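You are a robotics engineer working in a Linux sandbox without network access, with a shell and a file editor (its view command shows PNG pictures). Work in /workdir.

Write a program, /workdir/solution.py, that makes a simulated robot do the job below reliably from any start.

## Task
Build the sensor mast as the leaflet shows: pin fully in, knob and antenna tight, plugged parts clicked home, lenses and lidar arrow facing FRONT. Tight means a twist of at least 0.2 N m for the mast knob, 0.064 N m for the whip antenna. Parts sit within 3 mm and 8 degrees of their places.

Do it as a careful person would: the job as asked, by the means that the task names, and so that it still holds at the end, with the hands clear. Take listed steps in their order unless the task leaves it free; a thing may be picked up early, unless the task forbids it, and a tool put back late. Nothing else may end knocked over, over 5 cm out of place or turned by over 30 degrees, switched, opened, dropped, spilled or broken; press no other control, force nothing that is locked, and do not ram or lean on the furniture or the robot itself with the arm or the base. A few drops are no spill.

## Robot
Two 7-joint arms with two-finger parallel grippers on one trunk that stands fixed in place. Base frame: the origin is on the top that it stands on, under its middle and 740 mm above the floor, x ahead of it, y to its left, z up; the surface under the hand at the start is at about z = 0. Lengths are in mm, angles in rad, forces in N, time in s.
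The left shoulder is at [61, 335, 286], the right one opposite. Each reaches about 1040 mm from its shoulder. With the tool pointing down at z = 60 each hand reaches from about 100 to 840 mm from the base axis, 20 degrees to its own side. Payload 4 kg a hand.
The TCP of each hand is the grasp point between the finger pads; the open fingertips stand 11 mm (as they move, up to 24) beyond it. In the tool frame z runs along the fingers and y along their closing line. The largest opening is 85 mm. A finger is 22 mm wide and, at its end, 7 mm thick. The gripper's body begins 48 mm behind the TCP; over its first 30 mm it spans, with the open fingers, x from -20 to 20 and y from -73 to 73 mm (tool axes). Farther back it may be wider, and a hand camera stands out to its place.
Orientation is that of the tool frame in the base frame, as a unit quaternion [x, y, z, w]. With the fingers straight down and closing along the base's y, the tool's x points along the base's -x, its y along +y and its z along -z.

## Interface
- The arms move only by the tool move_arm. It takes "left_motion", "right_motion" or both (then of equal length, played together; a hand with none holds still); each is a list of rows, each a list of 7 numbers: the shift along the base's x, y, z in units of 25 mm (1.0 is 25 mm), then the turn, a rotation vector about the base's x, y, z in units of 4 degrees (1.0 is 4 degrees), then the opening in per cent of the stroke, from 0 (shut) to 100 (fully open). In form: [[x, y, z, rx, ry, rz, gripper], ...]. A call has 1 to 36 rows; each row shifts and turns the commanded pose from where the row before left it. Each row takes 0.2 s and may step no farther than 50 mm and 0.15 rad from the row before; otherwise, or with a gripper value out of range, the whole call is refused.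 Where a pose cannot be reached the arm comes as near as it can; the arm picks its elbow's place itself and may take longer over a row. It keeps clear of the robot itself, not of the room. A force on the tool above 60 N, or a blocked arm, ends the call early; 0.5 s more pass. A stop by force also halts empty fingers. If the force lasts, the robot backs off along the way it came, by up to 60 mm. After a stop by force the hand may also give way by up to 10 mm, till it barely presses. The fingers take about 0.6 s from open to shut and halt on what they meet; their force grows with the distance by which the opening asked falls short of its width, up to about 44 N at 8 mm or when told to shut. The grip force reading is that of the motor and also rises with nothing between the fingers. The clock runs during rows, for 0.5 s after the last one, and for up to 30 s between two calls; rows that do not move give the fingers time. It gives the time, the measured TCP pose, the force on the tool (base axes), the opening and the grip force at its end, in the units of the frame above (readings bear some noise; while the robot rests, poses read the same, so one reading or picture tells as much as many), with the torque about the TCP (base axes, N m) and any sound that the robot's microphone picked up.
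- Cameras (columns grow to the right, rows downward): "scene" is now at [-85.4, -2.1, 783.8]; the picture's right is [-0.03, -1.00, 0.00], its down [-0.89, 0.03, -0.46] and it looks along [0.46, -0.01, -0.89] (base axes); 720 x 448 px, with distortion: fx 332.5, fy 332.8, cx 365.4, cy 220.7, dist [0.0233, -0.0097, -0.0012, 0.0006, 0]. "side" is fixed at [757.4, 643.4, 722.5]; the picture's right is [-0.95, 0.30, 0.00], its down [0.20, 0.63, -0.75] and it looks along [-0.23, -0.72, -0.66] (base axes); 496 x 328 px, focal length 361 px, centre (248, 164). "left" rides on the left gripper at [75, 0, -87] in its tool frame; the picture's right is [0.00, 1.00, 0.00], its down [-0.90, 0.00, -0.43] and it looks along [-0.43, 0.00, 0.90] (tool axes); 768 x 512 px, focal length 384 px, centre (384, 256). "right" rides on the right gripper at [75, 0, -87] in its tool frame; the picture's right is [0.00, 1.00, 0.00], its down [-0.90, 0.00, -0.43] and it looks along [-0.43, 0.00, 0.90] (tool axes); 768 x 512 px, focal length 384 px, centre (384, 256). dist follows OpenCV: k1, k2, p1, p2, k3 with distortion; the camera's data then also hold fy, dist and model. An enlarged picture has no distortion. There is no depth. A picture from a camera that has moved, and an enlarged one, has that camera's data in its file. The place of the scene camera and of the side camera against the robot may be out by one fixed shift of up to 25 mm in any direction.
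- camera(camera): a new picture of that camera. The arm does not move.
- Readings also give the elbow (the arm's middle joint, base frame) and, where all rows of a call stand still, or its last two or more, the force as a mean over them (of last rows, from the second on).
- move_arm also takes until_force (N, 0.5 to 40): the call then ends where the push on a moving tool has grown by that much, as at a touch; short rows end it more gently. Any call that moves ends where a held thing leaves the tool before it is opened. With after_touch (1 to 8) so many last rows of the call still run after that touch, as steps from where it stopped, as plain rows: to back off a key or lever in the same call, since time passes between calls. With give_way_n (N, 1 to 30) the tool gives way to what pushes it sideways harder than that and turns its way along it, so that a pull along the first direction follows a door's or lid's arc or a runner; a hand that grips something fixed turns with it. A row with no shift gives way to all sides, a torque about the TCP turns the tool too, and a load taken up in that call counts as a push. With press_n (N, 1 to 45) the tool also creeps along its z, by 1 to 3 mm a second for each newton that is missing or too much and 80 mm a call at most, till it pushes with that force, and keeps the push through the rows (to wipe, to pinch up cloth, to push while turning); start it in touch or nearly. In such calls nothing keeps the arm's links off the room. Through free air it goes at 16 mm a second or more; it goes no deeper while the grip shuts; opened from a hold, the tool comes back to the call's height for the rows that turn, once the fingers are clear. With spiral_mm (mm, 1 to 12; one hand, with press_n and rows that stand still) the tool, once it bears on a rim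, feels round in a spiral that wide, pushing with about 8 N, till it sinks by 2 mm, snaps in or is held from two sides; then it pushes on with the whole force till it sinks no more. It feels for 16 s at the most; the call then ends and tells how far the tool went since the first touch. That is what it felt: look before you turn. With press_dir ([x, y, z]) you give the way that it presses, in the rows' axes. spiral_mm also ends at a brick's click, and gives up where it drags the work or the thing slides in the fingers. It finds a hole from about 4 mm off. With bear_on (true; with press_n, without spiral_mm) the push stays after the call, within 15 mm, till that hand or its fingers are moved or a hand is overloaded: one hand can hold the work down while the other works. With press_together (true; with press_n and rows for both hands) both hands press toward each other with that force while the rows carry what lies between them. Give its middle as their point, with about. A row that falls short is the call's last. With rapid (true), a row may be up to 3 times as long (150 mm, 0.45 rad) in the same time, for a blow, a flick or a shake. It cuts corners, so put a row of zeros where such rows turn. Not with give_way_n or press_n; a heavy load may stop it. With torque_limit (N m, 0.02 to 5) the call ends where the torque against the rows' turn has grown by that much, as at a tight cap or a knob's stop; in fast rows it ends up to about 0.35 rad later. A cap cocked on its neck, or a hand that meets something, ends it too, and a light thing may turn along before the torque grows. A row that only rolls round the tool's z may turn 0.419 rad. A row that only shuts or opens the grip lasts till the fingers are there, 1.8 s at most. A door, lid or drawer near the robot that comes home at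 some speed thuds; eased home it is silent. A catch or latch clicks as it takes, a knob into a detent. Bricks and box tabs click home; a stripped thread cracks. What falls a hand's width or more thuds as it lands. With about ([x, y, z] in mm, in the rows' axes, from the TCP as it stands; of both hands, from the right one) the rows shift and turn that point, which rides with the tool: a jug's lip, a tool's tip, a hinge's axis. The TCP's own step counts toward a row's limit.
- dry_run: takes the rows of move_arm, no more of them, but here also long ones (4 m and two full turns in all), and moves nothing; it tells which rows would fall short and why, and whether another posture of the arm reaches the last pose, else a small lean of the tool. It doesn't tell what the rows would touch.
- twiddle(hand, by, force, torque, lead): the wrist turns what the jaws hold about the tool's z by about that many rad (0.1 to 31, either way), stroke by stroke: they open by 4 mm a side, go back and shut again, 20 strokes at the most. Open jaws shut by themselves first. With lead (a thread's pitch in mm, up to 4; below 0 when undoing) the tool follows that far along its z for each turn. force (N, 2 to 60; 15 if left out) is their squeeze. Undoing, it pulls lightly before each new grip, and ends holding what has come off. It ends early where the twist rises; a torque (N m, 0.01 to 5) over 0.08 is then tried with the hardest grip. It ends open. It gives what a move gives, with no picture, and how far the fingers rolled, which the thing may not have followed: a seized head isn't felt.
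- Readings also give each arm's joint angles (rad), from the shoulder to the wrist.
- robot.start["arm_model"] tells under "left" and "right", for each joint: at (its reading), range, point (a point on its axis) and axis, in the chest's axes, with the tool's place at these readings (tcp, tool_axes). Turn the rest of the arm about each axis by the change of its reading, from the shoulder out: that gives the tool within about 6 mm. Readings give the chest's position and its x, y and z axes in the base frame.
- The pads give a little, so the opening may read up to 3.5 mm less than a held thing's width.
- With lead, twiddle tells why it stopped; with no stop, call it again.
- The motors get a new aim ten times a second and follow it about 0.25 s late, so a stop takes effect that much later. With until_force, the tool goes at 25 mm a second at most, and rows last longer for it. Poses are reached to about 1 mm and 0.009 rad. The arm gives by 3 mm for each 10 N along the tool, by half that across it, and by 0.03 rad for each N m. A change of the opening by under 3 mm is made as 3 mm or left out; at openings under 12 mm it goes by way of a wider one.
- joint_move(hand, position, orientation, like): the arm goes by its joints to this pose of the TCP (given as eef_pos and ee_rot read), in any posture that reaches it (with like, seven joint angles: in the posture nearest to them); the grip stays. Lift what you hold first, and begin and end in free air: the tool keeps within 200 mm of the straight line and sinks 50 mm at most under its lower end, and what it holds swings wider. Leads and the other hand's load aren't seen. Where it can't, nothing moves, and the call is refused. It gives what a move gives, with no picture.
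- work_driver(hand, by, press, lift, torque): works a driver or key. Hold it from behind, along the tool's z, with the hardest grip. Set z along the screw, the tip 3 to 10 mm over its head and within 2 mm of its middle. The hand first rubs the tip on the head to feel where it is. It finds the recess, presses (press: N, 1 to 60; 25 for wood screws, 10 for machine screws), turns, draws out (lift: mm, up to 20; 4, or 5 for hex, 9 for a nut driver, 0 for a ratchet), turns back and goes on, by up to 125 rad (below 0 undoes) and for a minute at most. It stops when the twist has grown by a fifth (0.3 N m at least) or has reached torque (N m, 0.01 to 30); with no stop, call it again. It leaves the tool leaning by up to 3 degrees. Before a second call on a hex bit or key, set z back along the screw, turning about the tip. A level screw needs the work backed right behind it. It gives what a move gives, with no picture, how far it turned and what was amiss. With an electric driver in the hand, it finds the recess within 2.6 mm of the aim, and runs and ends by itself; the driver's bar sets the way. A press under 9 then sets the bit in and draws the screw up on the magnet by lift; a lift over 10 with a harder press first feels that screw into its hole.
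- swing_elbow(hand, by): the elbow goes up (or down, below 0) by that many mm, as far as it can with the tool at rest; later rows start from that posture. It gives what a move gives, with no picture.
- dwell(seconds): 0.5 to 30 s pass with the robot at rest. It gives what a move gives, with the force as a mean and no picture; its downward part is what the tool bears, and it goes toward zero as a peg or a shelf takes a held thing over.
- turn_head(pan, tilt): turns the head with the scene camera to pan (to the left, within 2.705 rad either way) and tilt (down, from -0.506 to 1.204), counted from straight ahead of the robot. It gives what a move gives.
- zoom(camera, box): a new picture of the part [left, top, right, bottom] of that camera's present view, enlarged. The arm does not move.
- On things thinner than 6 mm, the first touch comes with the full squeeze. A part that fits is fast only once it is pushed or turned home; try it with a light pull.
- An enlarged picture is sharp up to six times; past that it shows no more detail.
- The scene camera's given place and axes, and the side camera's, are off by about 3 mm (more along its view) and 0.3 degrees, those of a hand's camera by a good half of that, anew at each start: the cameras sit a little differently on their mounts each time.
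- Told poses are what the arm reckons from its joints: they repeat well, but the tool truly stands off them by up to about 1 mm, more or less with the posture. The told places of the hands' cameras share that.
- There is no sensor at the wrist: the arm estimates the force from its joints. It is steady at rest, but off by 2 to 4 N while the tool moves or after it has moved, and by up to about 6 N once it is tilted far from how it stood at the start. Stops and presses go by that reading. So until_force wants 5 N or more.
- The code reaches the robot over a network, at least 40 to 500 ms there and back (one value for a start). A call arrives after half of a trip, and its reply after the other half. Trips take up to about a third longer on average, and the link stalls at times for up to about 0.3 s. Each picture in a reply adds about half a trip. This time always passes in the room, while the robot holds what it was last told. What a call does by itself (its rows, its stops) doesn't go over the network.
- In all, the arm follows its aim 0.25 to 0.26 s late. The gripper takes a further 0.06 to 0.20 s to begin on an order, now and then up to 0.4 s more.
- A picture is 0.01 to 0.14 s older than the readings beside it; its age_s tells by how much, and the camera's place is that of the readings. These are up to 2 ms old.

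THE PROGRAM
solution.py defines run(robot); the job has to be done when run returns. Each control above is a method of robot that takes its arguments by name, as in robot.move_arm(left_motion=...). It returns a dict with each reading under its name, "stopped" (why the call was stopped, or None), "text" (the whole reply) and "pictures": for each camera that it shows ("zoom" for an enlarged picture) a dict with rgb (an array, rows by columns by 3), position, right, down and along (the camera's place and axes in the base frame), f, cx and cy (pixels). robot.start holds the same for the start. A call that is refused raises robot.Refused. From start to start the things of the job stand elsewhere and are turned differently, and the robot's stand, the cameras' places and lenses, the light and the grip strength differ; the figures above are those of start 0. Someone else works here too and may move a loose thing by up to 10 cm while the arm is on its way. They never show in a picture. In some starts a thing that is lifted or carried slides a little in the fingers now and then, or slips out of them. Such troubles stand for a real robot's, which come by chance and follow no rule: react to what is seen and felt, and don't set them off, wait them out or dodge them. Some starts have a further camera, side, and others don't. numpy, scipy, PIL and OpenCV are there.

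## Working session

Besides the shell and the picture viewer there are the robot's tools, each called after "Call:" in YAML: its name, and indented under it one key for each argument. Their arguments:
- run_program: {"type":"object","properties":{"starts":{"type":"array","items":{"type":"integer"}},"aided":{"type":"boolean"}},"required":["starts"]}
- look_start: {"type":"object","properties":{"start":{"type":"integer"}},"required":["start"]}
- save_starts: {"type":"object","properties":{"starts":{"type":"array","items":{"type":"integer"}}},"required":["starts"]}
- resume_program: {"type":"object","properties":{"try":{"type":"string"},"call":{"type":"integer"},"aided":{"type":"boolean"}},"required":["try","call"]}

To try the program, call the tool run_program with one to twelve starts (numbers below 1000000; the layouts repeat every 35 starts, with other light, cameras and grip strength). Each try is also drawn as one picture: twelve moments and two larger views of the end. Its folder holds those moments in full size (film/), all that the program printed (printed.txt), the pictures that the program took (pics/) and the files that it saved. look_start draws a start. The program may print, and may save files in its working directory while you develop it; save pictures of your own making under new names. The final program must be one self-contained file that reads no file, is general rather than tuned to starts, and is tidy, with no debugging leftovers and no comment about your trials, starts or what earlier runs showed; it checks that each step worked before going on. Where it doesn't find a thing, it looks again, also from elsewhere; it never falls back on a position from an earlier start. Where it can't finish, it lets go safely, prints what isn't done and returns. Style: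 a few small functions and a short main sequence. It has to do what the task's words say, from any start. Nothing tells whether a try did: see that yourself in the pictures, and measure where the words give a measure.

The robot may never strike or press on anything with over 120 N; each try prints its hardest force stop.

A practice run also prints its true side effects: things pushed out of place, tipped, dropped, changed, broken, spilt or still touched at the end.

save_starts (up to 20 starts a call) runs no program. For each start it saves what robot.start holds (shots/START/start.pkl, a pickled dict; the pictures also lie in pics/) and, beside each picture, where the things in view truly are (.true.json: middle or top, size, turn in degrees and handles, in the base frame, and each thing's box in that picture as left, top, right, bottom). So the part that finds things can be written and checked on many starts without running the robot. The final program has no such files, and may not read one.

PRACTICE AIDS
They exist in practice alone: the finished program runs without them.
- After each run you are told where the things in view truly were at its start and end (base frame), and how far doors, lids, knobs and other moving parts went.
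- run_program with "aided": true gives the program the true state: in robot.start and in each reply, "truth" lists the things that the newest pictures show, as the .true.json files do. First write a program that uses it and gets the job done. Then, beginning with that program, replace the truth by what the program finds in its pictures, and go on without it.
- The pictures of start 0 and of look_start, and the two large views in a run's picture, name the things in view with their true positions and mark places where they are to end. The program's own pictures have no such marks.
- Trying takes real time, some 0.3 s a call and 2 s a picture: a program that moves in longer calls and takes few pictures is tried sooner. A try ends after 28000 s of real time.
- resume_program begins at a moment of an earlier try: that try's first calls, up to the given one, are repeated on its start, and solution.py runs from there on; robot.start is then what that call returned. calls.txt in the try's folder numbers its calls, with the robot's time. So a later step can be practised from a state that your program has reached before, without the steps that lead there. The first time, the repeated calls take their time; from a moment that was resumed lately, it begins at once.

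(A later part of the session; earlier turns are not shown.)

Call:
run_program:
  starts: [174,175,176,177,178,179,180,181]
  aided: true

```text
start 174: the program ran to its end; ended at 1336 s after 498 calls; force stops 0; side effects: none; picture: runs/037_start174/film.png
truly, at the start (base frame, mm): square mast middle [635.0, 295.0, 66.0], turned -180.0 degrees; lock pin middle [380.0, 291.0, 28.0], turned -180.0 degrees; sensor deck middle [738.0, 117.0, 30.0], turned -180.0 degrees; mast lidar middle [325.0, 115.0, 38.0], turned -180.0 degrees; mast knob middle [635.0, 230.0, 23.0], turned -180.0 degrees; whip antenna middle [210.0, 205.0, 47.0], turned -180.0 degrees; mast camera middle [729.0, 239.0, 32.0], turned -22.0 degrees; mast camera middle [142.0, 118.0, 32.0], turned -106.0 degrees; head lamp middle [867.0, 234.0, 20.0], turned 0.0 degrees; head lamp middle [149.0, 180.0, 22.0], turned 140.0 degrees; position receiver middle [273.0, 177.0, 24.0], turned -180.0 degrees; status beacon middle [211.0, 254.0, 22.0], turned -165.0 degrees; mast leaflet middle [392.0, -100.0, 133.0], turned -171.0 degrees; mast foot middle [500.0, 195.0, 36.0], turned -180.0 degrees; mast kit board middle [500.0, 200.0, 15.0], turned -180.0 degrees
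truly, at the end (base frame, mm): square mast middle [500.0, 195.0, 81.0], turned -180.0 degrees; sensor deck middle [500.0, 181.0, 111.0], turned 180.0 degrees; mast lidar middle [500.0, 147.0, 131.0], turned 180.0 degrees; mast knob middle [500.0, 195.0, 138.0], turned 170.0 degrees; whip antenna middle [412.0, 141.0, 153.0], turned 153.0 degrees; mast camera middle [582.0, 228.0, 127.0], turned 180.0 degrees; mast camera middle [418.0, 229.0, 127.0], turned 179.0 degrees; head lamp middle [540.0, 226.0, 124.0], turned -180.0 degrees; head lamp middle [460.0, 227.0, 124.0], turned 180.0 degrees; position receiver middle [574.0, 152.0, 119.0], turned -90.0 degrees; status beacon middle [448.0, 165.0, 130.0], turned 85.0 degrees

start 175: the program ran to its end; ended at 4756 s after 1618 calls; force stops 0; side effects: none; picture: runs/037_start175/film.png
truly, at the start (base frame, mm): square mast middle [595.0, -235.0, 66.0], turned 90.0 degrees; lock pin middle [591.0, 20.0, 28.0], turned 90.0 degrees; sensor deck middle [417.0, -338.0, 30.0], turned 90.0 degrees; mast lidar middle [430.0, 44.0, 36.0], turned 172.0 degrees; mast knob middle [530.0, -235.0, 23.0], turned 90.0 degrees; whip antenna middle [505.0, 190.0, 47.0], turned 90.0 degrees; mast camera middle [626.0, -447.0, 26.0], turned 37.0 degrees; mast camera middle [427.0, 300.0, 20.0], turned 12.0 degrees; head lamp middle [639.0, -376.0, 22.0], turned -129.0 degrees; head lamp middle [595.0, 274.0, 14.0], turned 79.0 degrees; position receiver middle [557.0, 133.0, 24.0], turned 74.0 degrees; status beacon middle [629.0, 159.0, 22.0], turned 144.0 degrees; mast foot middle [495.0, -100.0, 36.0], turned 90.0 degrees; mast leaflet middle [194.0, -12.0, 133.0], turned 100.0 degrees; mast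 kit board middle [500.0, -100.0, 15.0], turned 90.0 degrees; duster middle [356.0, -589.0, 17.0], its own corners [[328.0, -622.0, 1.0], [293.0, -499.0, 4.0], [322.0, -499.0, 1.0], [461.0, -633.0, 2.0]], 33% lying open
truly, at the end (base frame, mm): square mast middle [494.0, -100.0, 81.0], turned 90.0 degrees; lock pin middle [503.0, -100.0, 42.0], turned 89.0 degrees; sensor deck middle [480.0, -100.0, 111.0], turned 90.0 degrees; mast lidar middle [446.0, -101.0, 130.0], turned 90.0 degrees; mast knob middle [493.0, -100.0, 138.0], turned 43.0 degrees; whip antenna middle [438.0, -13.0, 152.0], turned 78.0 degrees; mast camera middle [626.0, -447.0, 26.0], turned 37.0 degrees; mast camera middle [427.0, 300.0, 20.0], turned 12.0 degrees; head lamp middle [524.0, -96.0, 126.0], turned 179.0 degrees; head lamp middle [525.0, -60.0, 125.0], turned 91.0 degrees; position receiver middle [452.0, -175.0, 119.0], turned -1.0 degrees; status beacon middle [463.0, -48.0, 130.0], turned 26.0 degrees; duster middle [356.0, -589.0, 17.0], its own corners [[328.0, -622.0, 1.0], [293.0, -499.0, 4.0], [322.0, -499.0, 1.0], [461.0, -633.0, 2.0]], 33% lying open

start 176: the program ran to its end; ended at 3315 s after 1107 calls; force stops 0; side effects: none; picture: runs/037_start176/film.png
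truly, at the start (base frame, mm): square mast middle [695.0, -335.0, 66.0], turned 90.0 degrees; lock pin middle [691.0, -80.0, 28.0], turned 90.0 degrees; sensor deck middle [517.0, -438.0, 30.0], turned 90.0 degrees; mast lidar middle [515.0, -25.0, 38.0], turned 90.0 degrees; mast knob middle [630.0, -335.0, 23.0], turned 90.0 degrees; whip antenna middle [605.0, 90.0, 47.0], turned 90.0 degrees; mast camera middle [638.0, -599.0, 21.0], turned -11.0 degrees; mast camera middle [744.0, 187.0, 21.0], turned -79.0 degrees; head lamp middle [646.0, -524.0, 22.0], turned 113.0 degrees; head lamp middle [646.0, -20.0, 22.0], turned 134.0 degrees; position receiver middle [621.0, 136.0, 24.0], turned 173.0 degrees; status beacon middle [459.0, 126.0, 22.0], turned 55.0 degrees; mast leaflet middle [289.0, -239.0, 133.0], turned 92.0 degrees; duster middle [456.0, -689.0, 17.0], its own corners [[428.0, -722.0, 1.0], [393.0, -599.0, 4.0], [422.0, -599.0, 1.0], [561.0, -733.0, 2.0]], 33% lying open; mast foot middle [595.0, -200.0, 36.0], turned 90.0 degrees; mast kit board middle [600.0, -200.0, 15.0], turned 90.0 degrees
truly, at the end (base frame, mm): square mast middle [595.0, -200.0, 81.0], turned 89.0 degrees; lock pin middle [603.0, -200.0, 42.0], turned 89.0 degrees; sensor deck middle [581.0, -199.0, 111.0], turned 89.0 degrees; mast lidar middle [548.0, -198.0, 131.0], turned 89.0 degrees; mast knob middle [595.0, -200.0, 138.0], turned 93.0 degrees; whip antenna middle [543.0, -110.0, 153.0], turned 63.0 degrees; mast camera middle [630.0, -118.0, 127.0], turned 89.0 degrees; mast camera middle [627.0, -282.0, 127.0], turned 89.0 degrees; head lamp middle [626.0, -240.0, 124.0], turned 88.0 degrees; head lamp middle [628.0, -160.0, 124.0], turned 89.0 degrees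; position receiver middle [551.0, -272.0, 119.0], turned 177.0 degrees; status beacon middle [566.0, -147.0, 130.0], turned 76.0 degrees; duster middle [456.0, -689.0, 17.0], its own corners [[428.0, -722.0, 1.0], [393.0, -599.0, 4.0], [422.0, -599.0, 1.0], [561.0, -733.0, 2.0]], 33% lying open

start 177: the program ran to its end; ended at 3875 s after 1212 calls; force stops 0; side effects: none; picture: runs/037_start177/film.png
truly, at the start (base frame, mm): square mast middle [658.0, -28.0, 66.0], turned 135.0 degrees; lock pin middle [474.0, 149.0, 28.0], turned 135.0 degrees; sensor deck middle [605.0, -227.0, 30.0], turned 135.0 degrees; mast lidar middle [324.0, 27.0, 36.0], turned 172.0 degrees; mast knob middle [612.0, -74.0, 23.0], turned 135.0 degrees; whip antenna middle [293.0, 209.0, 47.0], turned 135.0 degrees; mast camera middle [776.0, -68.0, 32.0], turned -75.0 degrees; mast camera middle [405.0, 112.0, 32.0], turned 150.0 degrees; head lamp middle [821.0, -227.0, 11.0], turned -23.0 degrees; head lamp middle [381.0, 259.0, 22.0], turned -173.0 degrees; position receiver middle [282.0, 111.0, 24.0], turned 124.0 degrees; status beacon middle [146.0, 144.0, 22.0], turned 135.0 degrees; mast leaflet middle [244.0, -175.0, 133.0], turned 132.0 degrees; mast foot middle [491.0, -4.0, 36.0], turned 135.0 degrees; mast kit board middle [495.0, 0.0, 15.0], turned 135.0 degrees
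truly, at the end (base frame, mm): square mast middle [491.0, -4.0, 81.0], turned -45.0 degrees; lock pin middle [497.0, 2.0, 42.0], turned 135.0 degrees; sensor deck middle [480.0, -15.0, 111.0], turned 135.0 degrees; mast lidar middle [456.0, -38.0, 130.0], turned 136.0 degrees; mast knob middle [490.0, -5.0, 138.0], turned 123.0 degrees; whip antenna middle [389.0, 19.0, 152.0], turned 132.0 degrees; mast camera middle [776.0, -68.0, 32.0], turned -75.0 degrees; mast camera middle [405.0, 112.0, 32.0], turned 150.0 degrees; head lamp middle [821.0, -227.0, 11.0], turned -23.0 degrees; head lamp middle [381.0, 259.0, 22.0], turned -173.0 degrees; position receiver middle [282.0, 111.0, 24.0], turned 124.0 degrees; status beacon middle [144.0, 142.0, 22.0], turned -149.0 degrees

start 178: the program ran to its end; ended at 3988 s after 1255 calls; force stops 0; side effects: none; picture: runs/037_start178/film.png
truly, at the start (base frame, mm): square mast middle [695.0, -335.0, 66.0], turned 90.0 degrees; lock pin middle [690.0, -80.0, 28.0], turned 90.0 degrees; sensor deck middle [517.0, -438.0, 30.0], turned 90.0 degrees; mast lidar middle [529.0, -60.0, 36.0], turned 46.0 degrees; mast knob middle [630.0, -335.0, 23.0], turned 90.0 degrees; whip antenna middle [605.0, 90.0, 47.0], turned 90.0 degrees; mast camera middle [745.0, -521.0, 32.0], turned -62.0 degrees; mast camera middle [451.0, 123.0, 32.0], turned 6.0 degrees; head lamp middle [681.0, -607.0, 11.0], turned -78.0 degrees; head lamp middle [734.0, 53.0, 22.0], turned 49.0 degrees; position receiver middle [610.0, 200.0, 13.0], turned -110.0 degrees; status beacon middle [508.0, 58.0, 22.0], turned -95.0 degrees; duster middle [456.0, -689.0, 17.0], its own corners [[428.0, -722.0, 1.0], [393.0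, -599.0, 4.0], [422.0, -599.0, 1.0], [561.0, -733.0, 2.0]], 33% lying open; mast leaflet middle [297.0, -236.0, 133.0], turned 91.0 degrees; mast foot middle [595.0, -200.0, 36.0], turned 90.0 degrees; mast kit board middle [600.0, -200.0, 15.0], turned 90.0 degrees
truly, at the end (base frame, mm): square mast middle [594.0, -200.0, 81.0], turned 90.0 degrees; lock pin middle [603.0, -200.0, 42.0], turned 89.0 degrees; sensor deck middle [580.0, -200.0, 111.0], turned 90.0 degrees; mast lidar middle [546.0, -199.0, 130.0], turned 90.0 degrees; mast knob middle [593.0, -200.0, 138.0], turned 78.0 degrees; whip antenna middle [539.0, -111.0, 152.0], turned -123.0 degrees; mast camera middle [745.0, -521.0, 32.0], turned -62.0 degrees; mast camera middle [451.0, 122.0, 32.0], turned 6.0 degrees; head lamp middle [681.0, -607.0, 11.0], turned -78.0 degrees; head lamp middle [734.0, 53.0, 22.0], turned 49.0 degrees; position receiver middle [610.0, 200.0, 13.0], turned -110.0 degrees; status beacon middle [508.0, 58.0, 22.0], turned -95.0 degrees; duster middle [456.0, -689.0, 17.0], its own corners [[428.0, -722.0, 1.0], [393.0, -599.0, 4.0], [422.0, -599.0, 1.0], [561.0, -733.0, 2.0]], 33% lying open

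start 179: the program ran to its end; ended at 2842 s after 863 calls; force stops 0; side effects: none; picture: runs/037_start179/film.png
truly, at the start (base frame, mm): square mast middle [645.0, -285.0, 66.0], turned 90.0 degrees; lock pin middle [640.0, -30.0, 28.0], turned 90.0 degrees; sensor deck middle [467.0, -388.0, 30.0], turned 90.0 degrees; mast lidar middle [465.0, 25.0, 38.0], turned 90.0 degrees; mast knob middle [580.0, -285.0, 23.0], turned 90.0 degrees; whip antenna middle [555.0, 140.0, 47.0], turned 90.0 degrees; mast camera middle [575.0, -499.0, 32.0], turned -85.0 degrees; mast camera middle [654.0, 123.0, 32.0], turned 67.0 degrees; head lamp middle [562.0, -367.0, 22.0], turned 70.0 degrees; head lamp middle [700.0, 202.0, 22.0], turned -65.0 degrees; position receiver middle [517.0, 227.0, 14.0], turned 149.0 degrees; status beacon middle [457.0, 150.0, 37.0], turned 18.0 degrees; mast leaflet middle [268.0, -245.0, 133.0], turned 91.0 degrees; mast foot middle [545.0, -150.0, 36.0], turned 90.0 degrees; mast kit board middle [550.0, -150.0, 15.0], turned 90.0 degrees
truly, at the end (base frame, mm): square mast middle [545.0, -150.0, 81.0], turned 90.0 degrees; lock pin middle [574.0, -150.0, 41.0], turned 90.0 degrees; sensor deck middle [467.0, -388.0, 30.0], turned 90.0 degrees; mast lidar middle [465.0, 25.0, 38.0], turned 90.0 degrees; mast knob middle [580.0, -285.0, 23.0], turned 90.0 degrees; whip antenna middle [555.0, 140.0, 47.0], turned 90.0 degrees; mast camera middle [575.0, -499.0, 32.0], turned -85.0 degrees; mast camera middle [654.0, 123.0, 32.0], turned 67.0 degrees; head lamp middle [562.0, -367.0, 22.0], turned 70.0 degrees; head lamp middle [700.0, 202.0, 22.0], turned -66.0 degrees; position receiver middle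 [517.0, 227.0, 14.0], turned 149.0 degrees; status beacon middle [457.0, 150.0, 37.0], turned 18.0 degrees; duster middle [406.0, -639.0, 17.0], its own corners [[378.0, -672.0, 1.0], [343.0, -549.0, 4.0], [372.0, -549.0, 1.0], [511.0, -683.0, 2.0]], 33% lying open

start 180: the program ran to its end; ended at 2949 s after 941 calls; force stops 0; side effects: none; picture: runs/037_start180/film.png
truly, at the start (base frame, mm): square mast middle [658.0, -28.0, 66.0], turned 135.0 degrees; lock pin middle [474.0, 149.0, 28.0], turned 135.0 degrees; sensor deck middle [605.0, -227.0, 30.0], turned 135.0 degrees; mast lidar middle [284.0, 63.0, 38.0], turned 65.0 degrees; mast knob middle [590.0, -77.0, 23.0], turned -84.0 degrees; whip antenna middle [293.0, 209.0, 47.0], turned 135.0 degrees; mast camera middle [738.0, -163.0, 32.0], turned 14.0 degrees; mast camera middle [321.0, 249.0, 32.0], turned 84.0 degrees; head lamp middle [849.0, -215.0, 11.0], turned -13.0 degrees; head lamp middle [435.0, 219.0, 22.0], turned -33.0 degrees; position receiver middle [131.0, 168.0, 14.0], turned -21.0 degrees; status beacon middle [352.0, 200.0, 22.0], turned -126.0 degrees; mast leaflet middle [321.0, -246.0, 133.0], turned 133.0 degrees; mast foot middle [491.0, -4.0, 36.0], turned 135.0 degrees; mast kit board middle [495.0, 0.0, 15.0], turned 135.0 degrees
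truly, at the end (base frame, mm): square mast middle [491.0, -5.0, 81.0], turned 135.0 degrees; lock pin middle [497.0, 2.0, 42.0], turned 134.0 degrees; sensor deck middle [481.0, -15.0, 111.0], turned 135.0 degrees; mast lidar middle [457.0, -39.0, 130.0], turned 134.0 degrees; mast knob middle [490.0, -5.0, 138.0], turned -84.0 degrees; whip antenna middle [390.0, 19.0, 152.0], turned 122.0 degrees; mast camera middle [738.0, -163.0, 32.0], turned 14.0 degrees; mast camera middle [321.0, 249.0, 32.0], turned 84.0 degrees; head lamp middle [508.0, 19.0, 126.0], turned -136.0 degrees; head lamp middle [485.0, 45.0, 125.0], turned 135.0 degrees; position receiver middle [513.0, -87.0, 119.0], turned -46.0 degrees; status beacon middle [432.0, 10.0, 130.0], turned 65.0 degrees

start 181: the program ran to its end; ended at 3772 s after 1273 calls; force stops 0; side effects: none; picture: runs/037_start181/film.png
truly, at the start (base frame, mm): square mast middle [635.0, 295.0, 66.0], turned 180.0 degrees; lock pin middle [380.0, 291.0, 28.0], turned 180.0 degrees; sensor deck middle [738.0, 117.0, 30.0], turned -180.0 degrees; mast lidar middle [367.0, 131.0, 36.0], turned 155.0 degrees; mast knob middle [650.0, 246.0, 23.0], turned -15.0 degrees; whip antenna middle [210.0, 205.0, 47.0], turned -180.0 degrees; mast camera middle [779.0, 265.0, 32.0], turned -170.0 degrees; mast camera middle [273.0, 199.0, 32.0], turned 177.0 degrees; head lamp middle [747.0, 328.0, 22.0], turned 84.0 degrees; head lamp middle [173.0, 56.0, 22.0], turned -21.0 degrees; position receiver middle [294.0, 261.0, 24.0], turned -21.0 degrees; status beacon middle [107.0, 154.0, 11.0], turned -175.0 degrees; mast leaflet middle [421.0, -89.0, 133.0], turned -178.0 degrees; mast foot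 middle [500.0, 195.0, 36.0], turned 180.0 degrees; mast kit board middle [500.0, 200.0, 15.0], turned 180.0 degrees
truly, at the end (base frame, mm): square mast middle [500.0, 194.0, 81.0], turned -180.0 degrees; lock pin middle [500.0, 203.0, 42.0], turned -180.0 degrees; sensor deck middle [500.0, 179.0, 111.0], turned 179.0 degrees; mast lidar middle [499.0, 146.0, 130.0], turned 179.0 degrees; mast knob middle [500.0, 193.0, 138.0], turned -25.0 degrees; whip antenna middle [411.0, 140.0, 152.0], turned 150.0 degrees; mast camera middle [779.0, 265.0, 32.0], turned -170.0 degrees; mast camera middle [273.0, 198.0, 32.0], turned 177.0 degrees; head lamp middle [747.0, 328.0, 22.0], turned 84.0 degrees; head lamp middle [173.0, 56.0, 22.0], turned -23.0 degrees; position receiver middle [294.0, 261.0, 24.0], turned -20.0 degrees; status beacon middle [107.0, 154.0, 11.0], turned -175.0 degrees
```

```bash
cd /workdir && for s in 174 175 176 177 178 179 180 181; do echo "== $s"; grep -h "PRINT\|CRASH" runs/037_start$s/log.txt | cut -c7-110 | uniq -c | sed 's/^ *1 //; s/^ *//' | tr '\n' ';' ; echo; done
```

```text
== 174
INJECT drop deck 38;deck: dropped on purpose;The sensor mast is built.;
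== 175
INJECT drop mast 22;mast: dropped on purpose;mast: there is no room to grip it;INJECT drop pin 22;pin: dropped on purpose;3 pin: it is not to be found;pin: there is no room to grip it;INJECT drop deck 38;deck: dropped on purpose;INJECT drop lidar 5.5;lidar: dropped on purpose;3 lidar: it is not to be found;lidar: it does not enter its seat;INJECT drop lamp 5.5;lamp: dropped on purpose;lamp: there is no room to grip it;lamp: it is not to be found;8 lamp: there is no room to grip it;Not finished: gave up on the lamp. Still loose: ['camera', 'camera', 'lamp'];
== 176
INJECT drop mast 22;mast: dropped on purpose;INJECT drop pin 22;pin: dropped on purpose;INJECT drop deck 22;deck: dropped on purpose;INJECT drop beacon 5.5;beacon: dropped on purpose;2 beacon: it is not to be found;INJECT drop lamp 5.5;lamp: dropped on purpose;The sensor mast is built.;
== 177
INJECT drop mast 22;mast: dropped on purpose;INJECT drop pin 22;pin: dropped on purpose;INJECT drop deck 22;deck: dropped on purpose;INJECT drop lidar 5.5;lidar: dropped on purpose;9 lidar: it is not to be found;Not finished: gave up on the lidar. Still loose: ['beacon', 'receiver', 'lamp', 'lamp', 'camera', 'camer;
== 178
INJECT drop deck 22;deck: dropped on purpose;antenna: it slipped out of the fingers;INJECT drop lidar 5.5;lidar: dropped on purpose;9 lidar: it is not to be found;Not finished: gave up on the lidar. Still loose: ['beacon', 'receiver', 'lamp', 'lamp', 'camera', 'camer;
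== 179
INJECT drop pin 22;pin: dropped on purpose;6 pin: it is not to be found;pin: there is no room to grip it;2 pin: it is not to be found;Not finished: gave up on the pin. Still loose: ['deck', 'knob', 'beacon', 'receiver', 'lamp', 'lamp', 'l;
== 180
INJECT drop mast 22;mast: dropped on purpose;deck: the fingers met something on their way to it;INJECT drop deck 22;deck: dropped on purpose;INJECT drop beacon 10.0;beacon: dropped on purpose;INJECT drop lamp 5.5;lamp: dropped on purpose;lamp: the fingers met something on their way to it;lamp: it is not to be found;9 lamp: there is no room to grip it;Not finished: gave up on the lamp. Still loose: ['camera', 'camera', 'lamp'];
== 181
INJECT drop pin 22;pin: dropped on purpose;INJECT drop deck 22;deck: dropped on purpose;deck: there is no room to grip it;INJECT drop lidar 5.5;lidar: dropped on purpose;9 lidar: it is not to be found;Not finished: gave up on the lidar. Still loose: ['beacon', 'receiver', 'lamp', 'lamp', 'camera', 'camer;
```

```bash
cd /workdir && cat > ev.sh <<'E'
#!/bin/sh
# ev.sh RUN name from-pattern n : events about one part
awk -v p="$3" 'index($0,p){f=1} f' runs/$1/log.txt | grep -E "PRINT|PLAN|TRUTH.*$2|inspect|STOCK|last_look|check_seated" | sed -E "s/^STOCK ([0-9]+).* ($2(\[[^]]*\]| NONE))( $2(\[[^]]*\]| NONE))?.*/STOCK \1 \2\4/; s/ n1 d .*\] mid/ mid/; s/\.[0-9]\b//g; s/^ *//" | head -${4:-20} | cut -c1-120
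E
chmod +x ev.sh; echo 179; ./ev.sh 037_start179 pin "INJECT drop pin" 16; echo 178; ./ev.sh 037_start178 beacon "INJECT drop beacon" 22; echo 175;  ./ev.sh 037_start175 lamp "INJECT drop lamp" 26
```

```text
179
PRINT INJECT drop pin 22
PRINT pin: dropped on purpose
STOCK 4 pin NONE
STOCK 10 pin[602 -165 25]
fit42 inspect pin m0.26 mid [600 -126 16] tilt [86]
STOCK 4 pin NONE
STOCK 10 pin NONE
STOCK 4 pin NONE
STOCK 10 pin[602 -164 24]
fit70 inspect pin m0.35 mid [573 -144 12] tilt [94]
STOCK 4 pin NONE
STOCK 10 pin NONE
PRINT pin: it is not to be found
STOCK 4 pin NONE
STOCK 10 pin[602 -164 25]
fit98 inspect pin m0.32 mid [573 -148 31] tilt [101]
178
175
PRINT INJECT drop lamp 5
PRINT lamp: dropped on purpose
STOCK 4 lamp[297 -523 26]
fit588 inspect lamp m0.79 mid [595 275 15] tilt [99]
PLAN lamp cost 3 left  w 25 tilts 39 60 tip [-4 -2 15] cpu 1
fit590 last_look lamp m0.83 n209 d [0 1 -0] [0 0 0] mid [595 276 15] tilt [99]
fit595 check_seated lamp m0.81 mid [524 -59 127] tilt [2]
fit599 inspect lamp m0.23 mid [327 -550 45] tilt [21]
STOCK 4 lamp NONE
STOCK 10 lamp[523 -96 125]
fit615 inspect lamp m0.77 mid [523 -96 126] tilt [90]
PLAN lamp cost inf cpu 19
PRINT lamp: there is no room to grip it
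STOCK 4 lamp[422 -474 83]
fit625 inspect lamp m0.21 mid [414 -516 48] tilt [22]
STOCK 4 lamp NONE
STOCK 10 lamp[331 -539 75]
fit641 inspect lamp m0.13 mid [332 -551 45] tilt [44]
STOCK 4 lamp[468 -575 46]
STOCK 10 lamp[394 -520 7]
fit657 inspect lamp m0.15 mid [403 -525 27] tilt [41]
STOCK 4 lamp[365 -493 32]
STOCK 10 lamp[367 -505 27]
fit673 inspect lamp m0.12 mid [406 -533 39] tilt [63]
PRINT lamp: it is not to be found
STOCK 4 lamp NONE
```

```bash
cd /workdir && echo 175; ./ev.sh 037_start175 mast "INJECT drop mast" 14 | grep -v "TRUTH mast"; echo 181; ./ev.sh 037_start181 deck "INJECT drop deck" 22; echo 177;  ./ev.sh 037_start177 mast "INJECT drop mast" 9| grep -v "TRUTH mast"; echo 180;  ./ev.sh 037_start180 beacon "INJECT drop beacon" 9;  ./ev.sh 037_start180 lamp "INJECT drop lamp" 18; echo 176;  ./ev.sh 037_start176 beacon "INJECT drop beacon" 12
```

```text
175
PRINT INJECT drop mast 22
PRINT mast: dropped on purpose
STOCK 4 mast[596 -236 66]
fit26 inspect mast m0.29 mid [465 -207 77] tilt [154]
STOCK 4 mast[492 -107 74]
fit36 inspect mast m0.55 mid [495 -101 50] tilt [180]
PLAN mast cost inf cpu 42
PRINT mast: there is no room to grip it
STOCK 4 mast[493 -107 74]
fit46 inspect mast m0.71 mid [494 -101 81] tilt [0]
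fit50 inspect pin m0.66 mid [590 19 27] tilt [90]
PLAN pin cost 2 right  w 17 tilts 3 15 tip [0 6 21] cpu 5
fit52 last_look pin m0.72 n280 d [0 0 -0] [0 0 0] mid [590 19 27] tilt [90]
PRINT INJECT drop pin 22
181
PRINT INJECT drop deck 22
PRINT deck: dropped on purpose
STOCK 4 deck[495 163 137]
fit88 inspect deck m0.62 mid [500 181 111] tilt [180]
PLAN deck cost inf cpu 33
PRINT deck: there is no room to grip it
STOCK 4 deck[534 219 32]
fit98 inspect deck m0.30 mid [508 172 147] tilt [161]
STOCK 4 deck NONE
STOCK 10 deck[543 180 105]
fit114 inspect deck m0.80 mid [501 181 109] tilt [2]
fit118 inspect knob m0.68 mid [650 246 22] tilt [0]
PLAN knob cost 1 left  w 29 tilts 0 0 tip [0 0 9] cpu 2
fit120 last_look knob m0.68 n176 d [-0 -0 0] [0 -0 -0] mid [649 245 22] tilt [0]
fit125 check_seated knob m0.69 mid [499 194 139] tilt [0]
fit128 inspect antenna m0.81 mid [210 205 47] tilt [0]
PLAN antenna cost 0 right  w 16 tilts 0 1 tip [0 0 13] cpu 4
fit130 last_look antenna m0.85 n187 d [0 -0 0] [0 0 -0] mid [210 205 47] tilt [0]
fit135 check_seated antenna m0.78 mid [410 144 152] tilt [0]
fit138 inspect lidar m0.82 mid [366 131 36] tilt [21]
PLAN lidar cost 1 left  w 48 tilts 19 40 tip [0 -6 10] cpu 2
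fit140 last_look lidar m0.84 n288 d [0 -0 -0] [0 0 -0] mid [367 131 36] tilt [21]
177
PRINT INJECT drop mast 22
TRUTH square mast [451 -50 46] 135 126
PRINT mast: dropped on purpose
STOCK 4 mast[454 -51 48]
fit26 inspect mast m0.68 mid [451 -49 46] tilt [127]
PLAN mast cost 5 right ASIDE w 25 tilts 7 30 tip [0 4 68] cpu 24
fit28 last_look mast m0.63 n228 d [-0 -0 0] [0 -0 0] mid [451 -49 46] tilt [127]
fit33 inspect mast m0.70 mid [471 -131 23] tilt [90]
PLAN mast cost 3 right  w 25 tilts 60 30 tip [0 -2 62] cpu 1
180
PRINT INJECT drop beacon 10
PRINT beacon: dropped on purpose
STOCK 4 beacon NONE
STOCK 10 beacon[434 4 129]
fit159 inspect beacon m0.00 mid [431 10 49] tilt [0]
STOCK 4 beacon NONE
STOCK 10 beacon[433 9 129]
fit175 inspect beacon m0.72 mid [432 10 131] tilt [0]
PLAN beacon cost 0 left  w 22 tilts 0 0 tip [0 0 8] cpu 5
PRINT INJECT drop lamp 5
PRINT lamp: dropped on purpose
STOCK 4 lamp[643 -441 18]
fit218 inspect lamp m0.77 mid [435 219 22] tilt [90]
PLAN lamp cost 5 right  w 25 tilts 40 50 tip [2 -2 18] cpu 9
fit220 last_look lamp m0.83 n208 d [-2 -2 -0] [0 0 -0] mid [433 216 22] tilt [90]
PRINT lamp: the fingers met something on their way to it
STOCK 4 lamp[661 -443 22]
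fit229 inspect lamp m0.79 mid [436 218 23] tilt [90]
PLAN lamp cost 7 right  w 25 tilts 30 60 tip [1 -2 17] cpu 9
fit231 last_look lamp m0.82 n228 d [-1 -0 0] [-0 -0 0] mid [434 218 23] tilt [90]
fit236 check_seated lamp m0.76 mid [484 45 125] tilt [1]
fit239 inspect lamp m0.15 mid [680 -442 37] tilt [52]
STOCK 4 lamp NONE
STOCK 10 lamp[518 11 122]
fit255 inspect lamp m0.39 mid [507 18 130] tilt [90]
STOCK 4 lamp NONE
STOCK 10 lamp[702 -362 33]
176
PRINT INJECT drop beacon 5
PRINT beacon: dropped on purpose
STOCK 4 beacon NONE
STOCK 10 beacon[562 -152 127]
fit171 inspect beacon m0.00 mid [561 -147 49] tilt [0]
STOCK 4 beacon NONE
STOCK 10 beacon[559 -157 135]
fit187 inspect beacon m0.87 mid [553 -147 39] tilt [82]
PLAN beacon cost inf cpu 8
fit191 inspect beacon m0.34 mid [554 -145 28] tilt [54]
STOCK 4 beacon NONE
STOCK 10 beacon NONE
```

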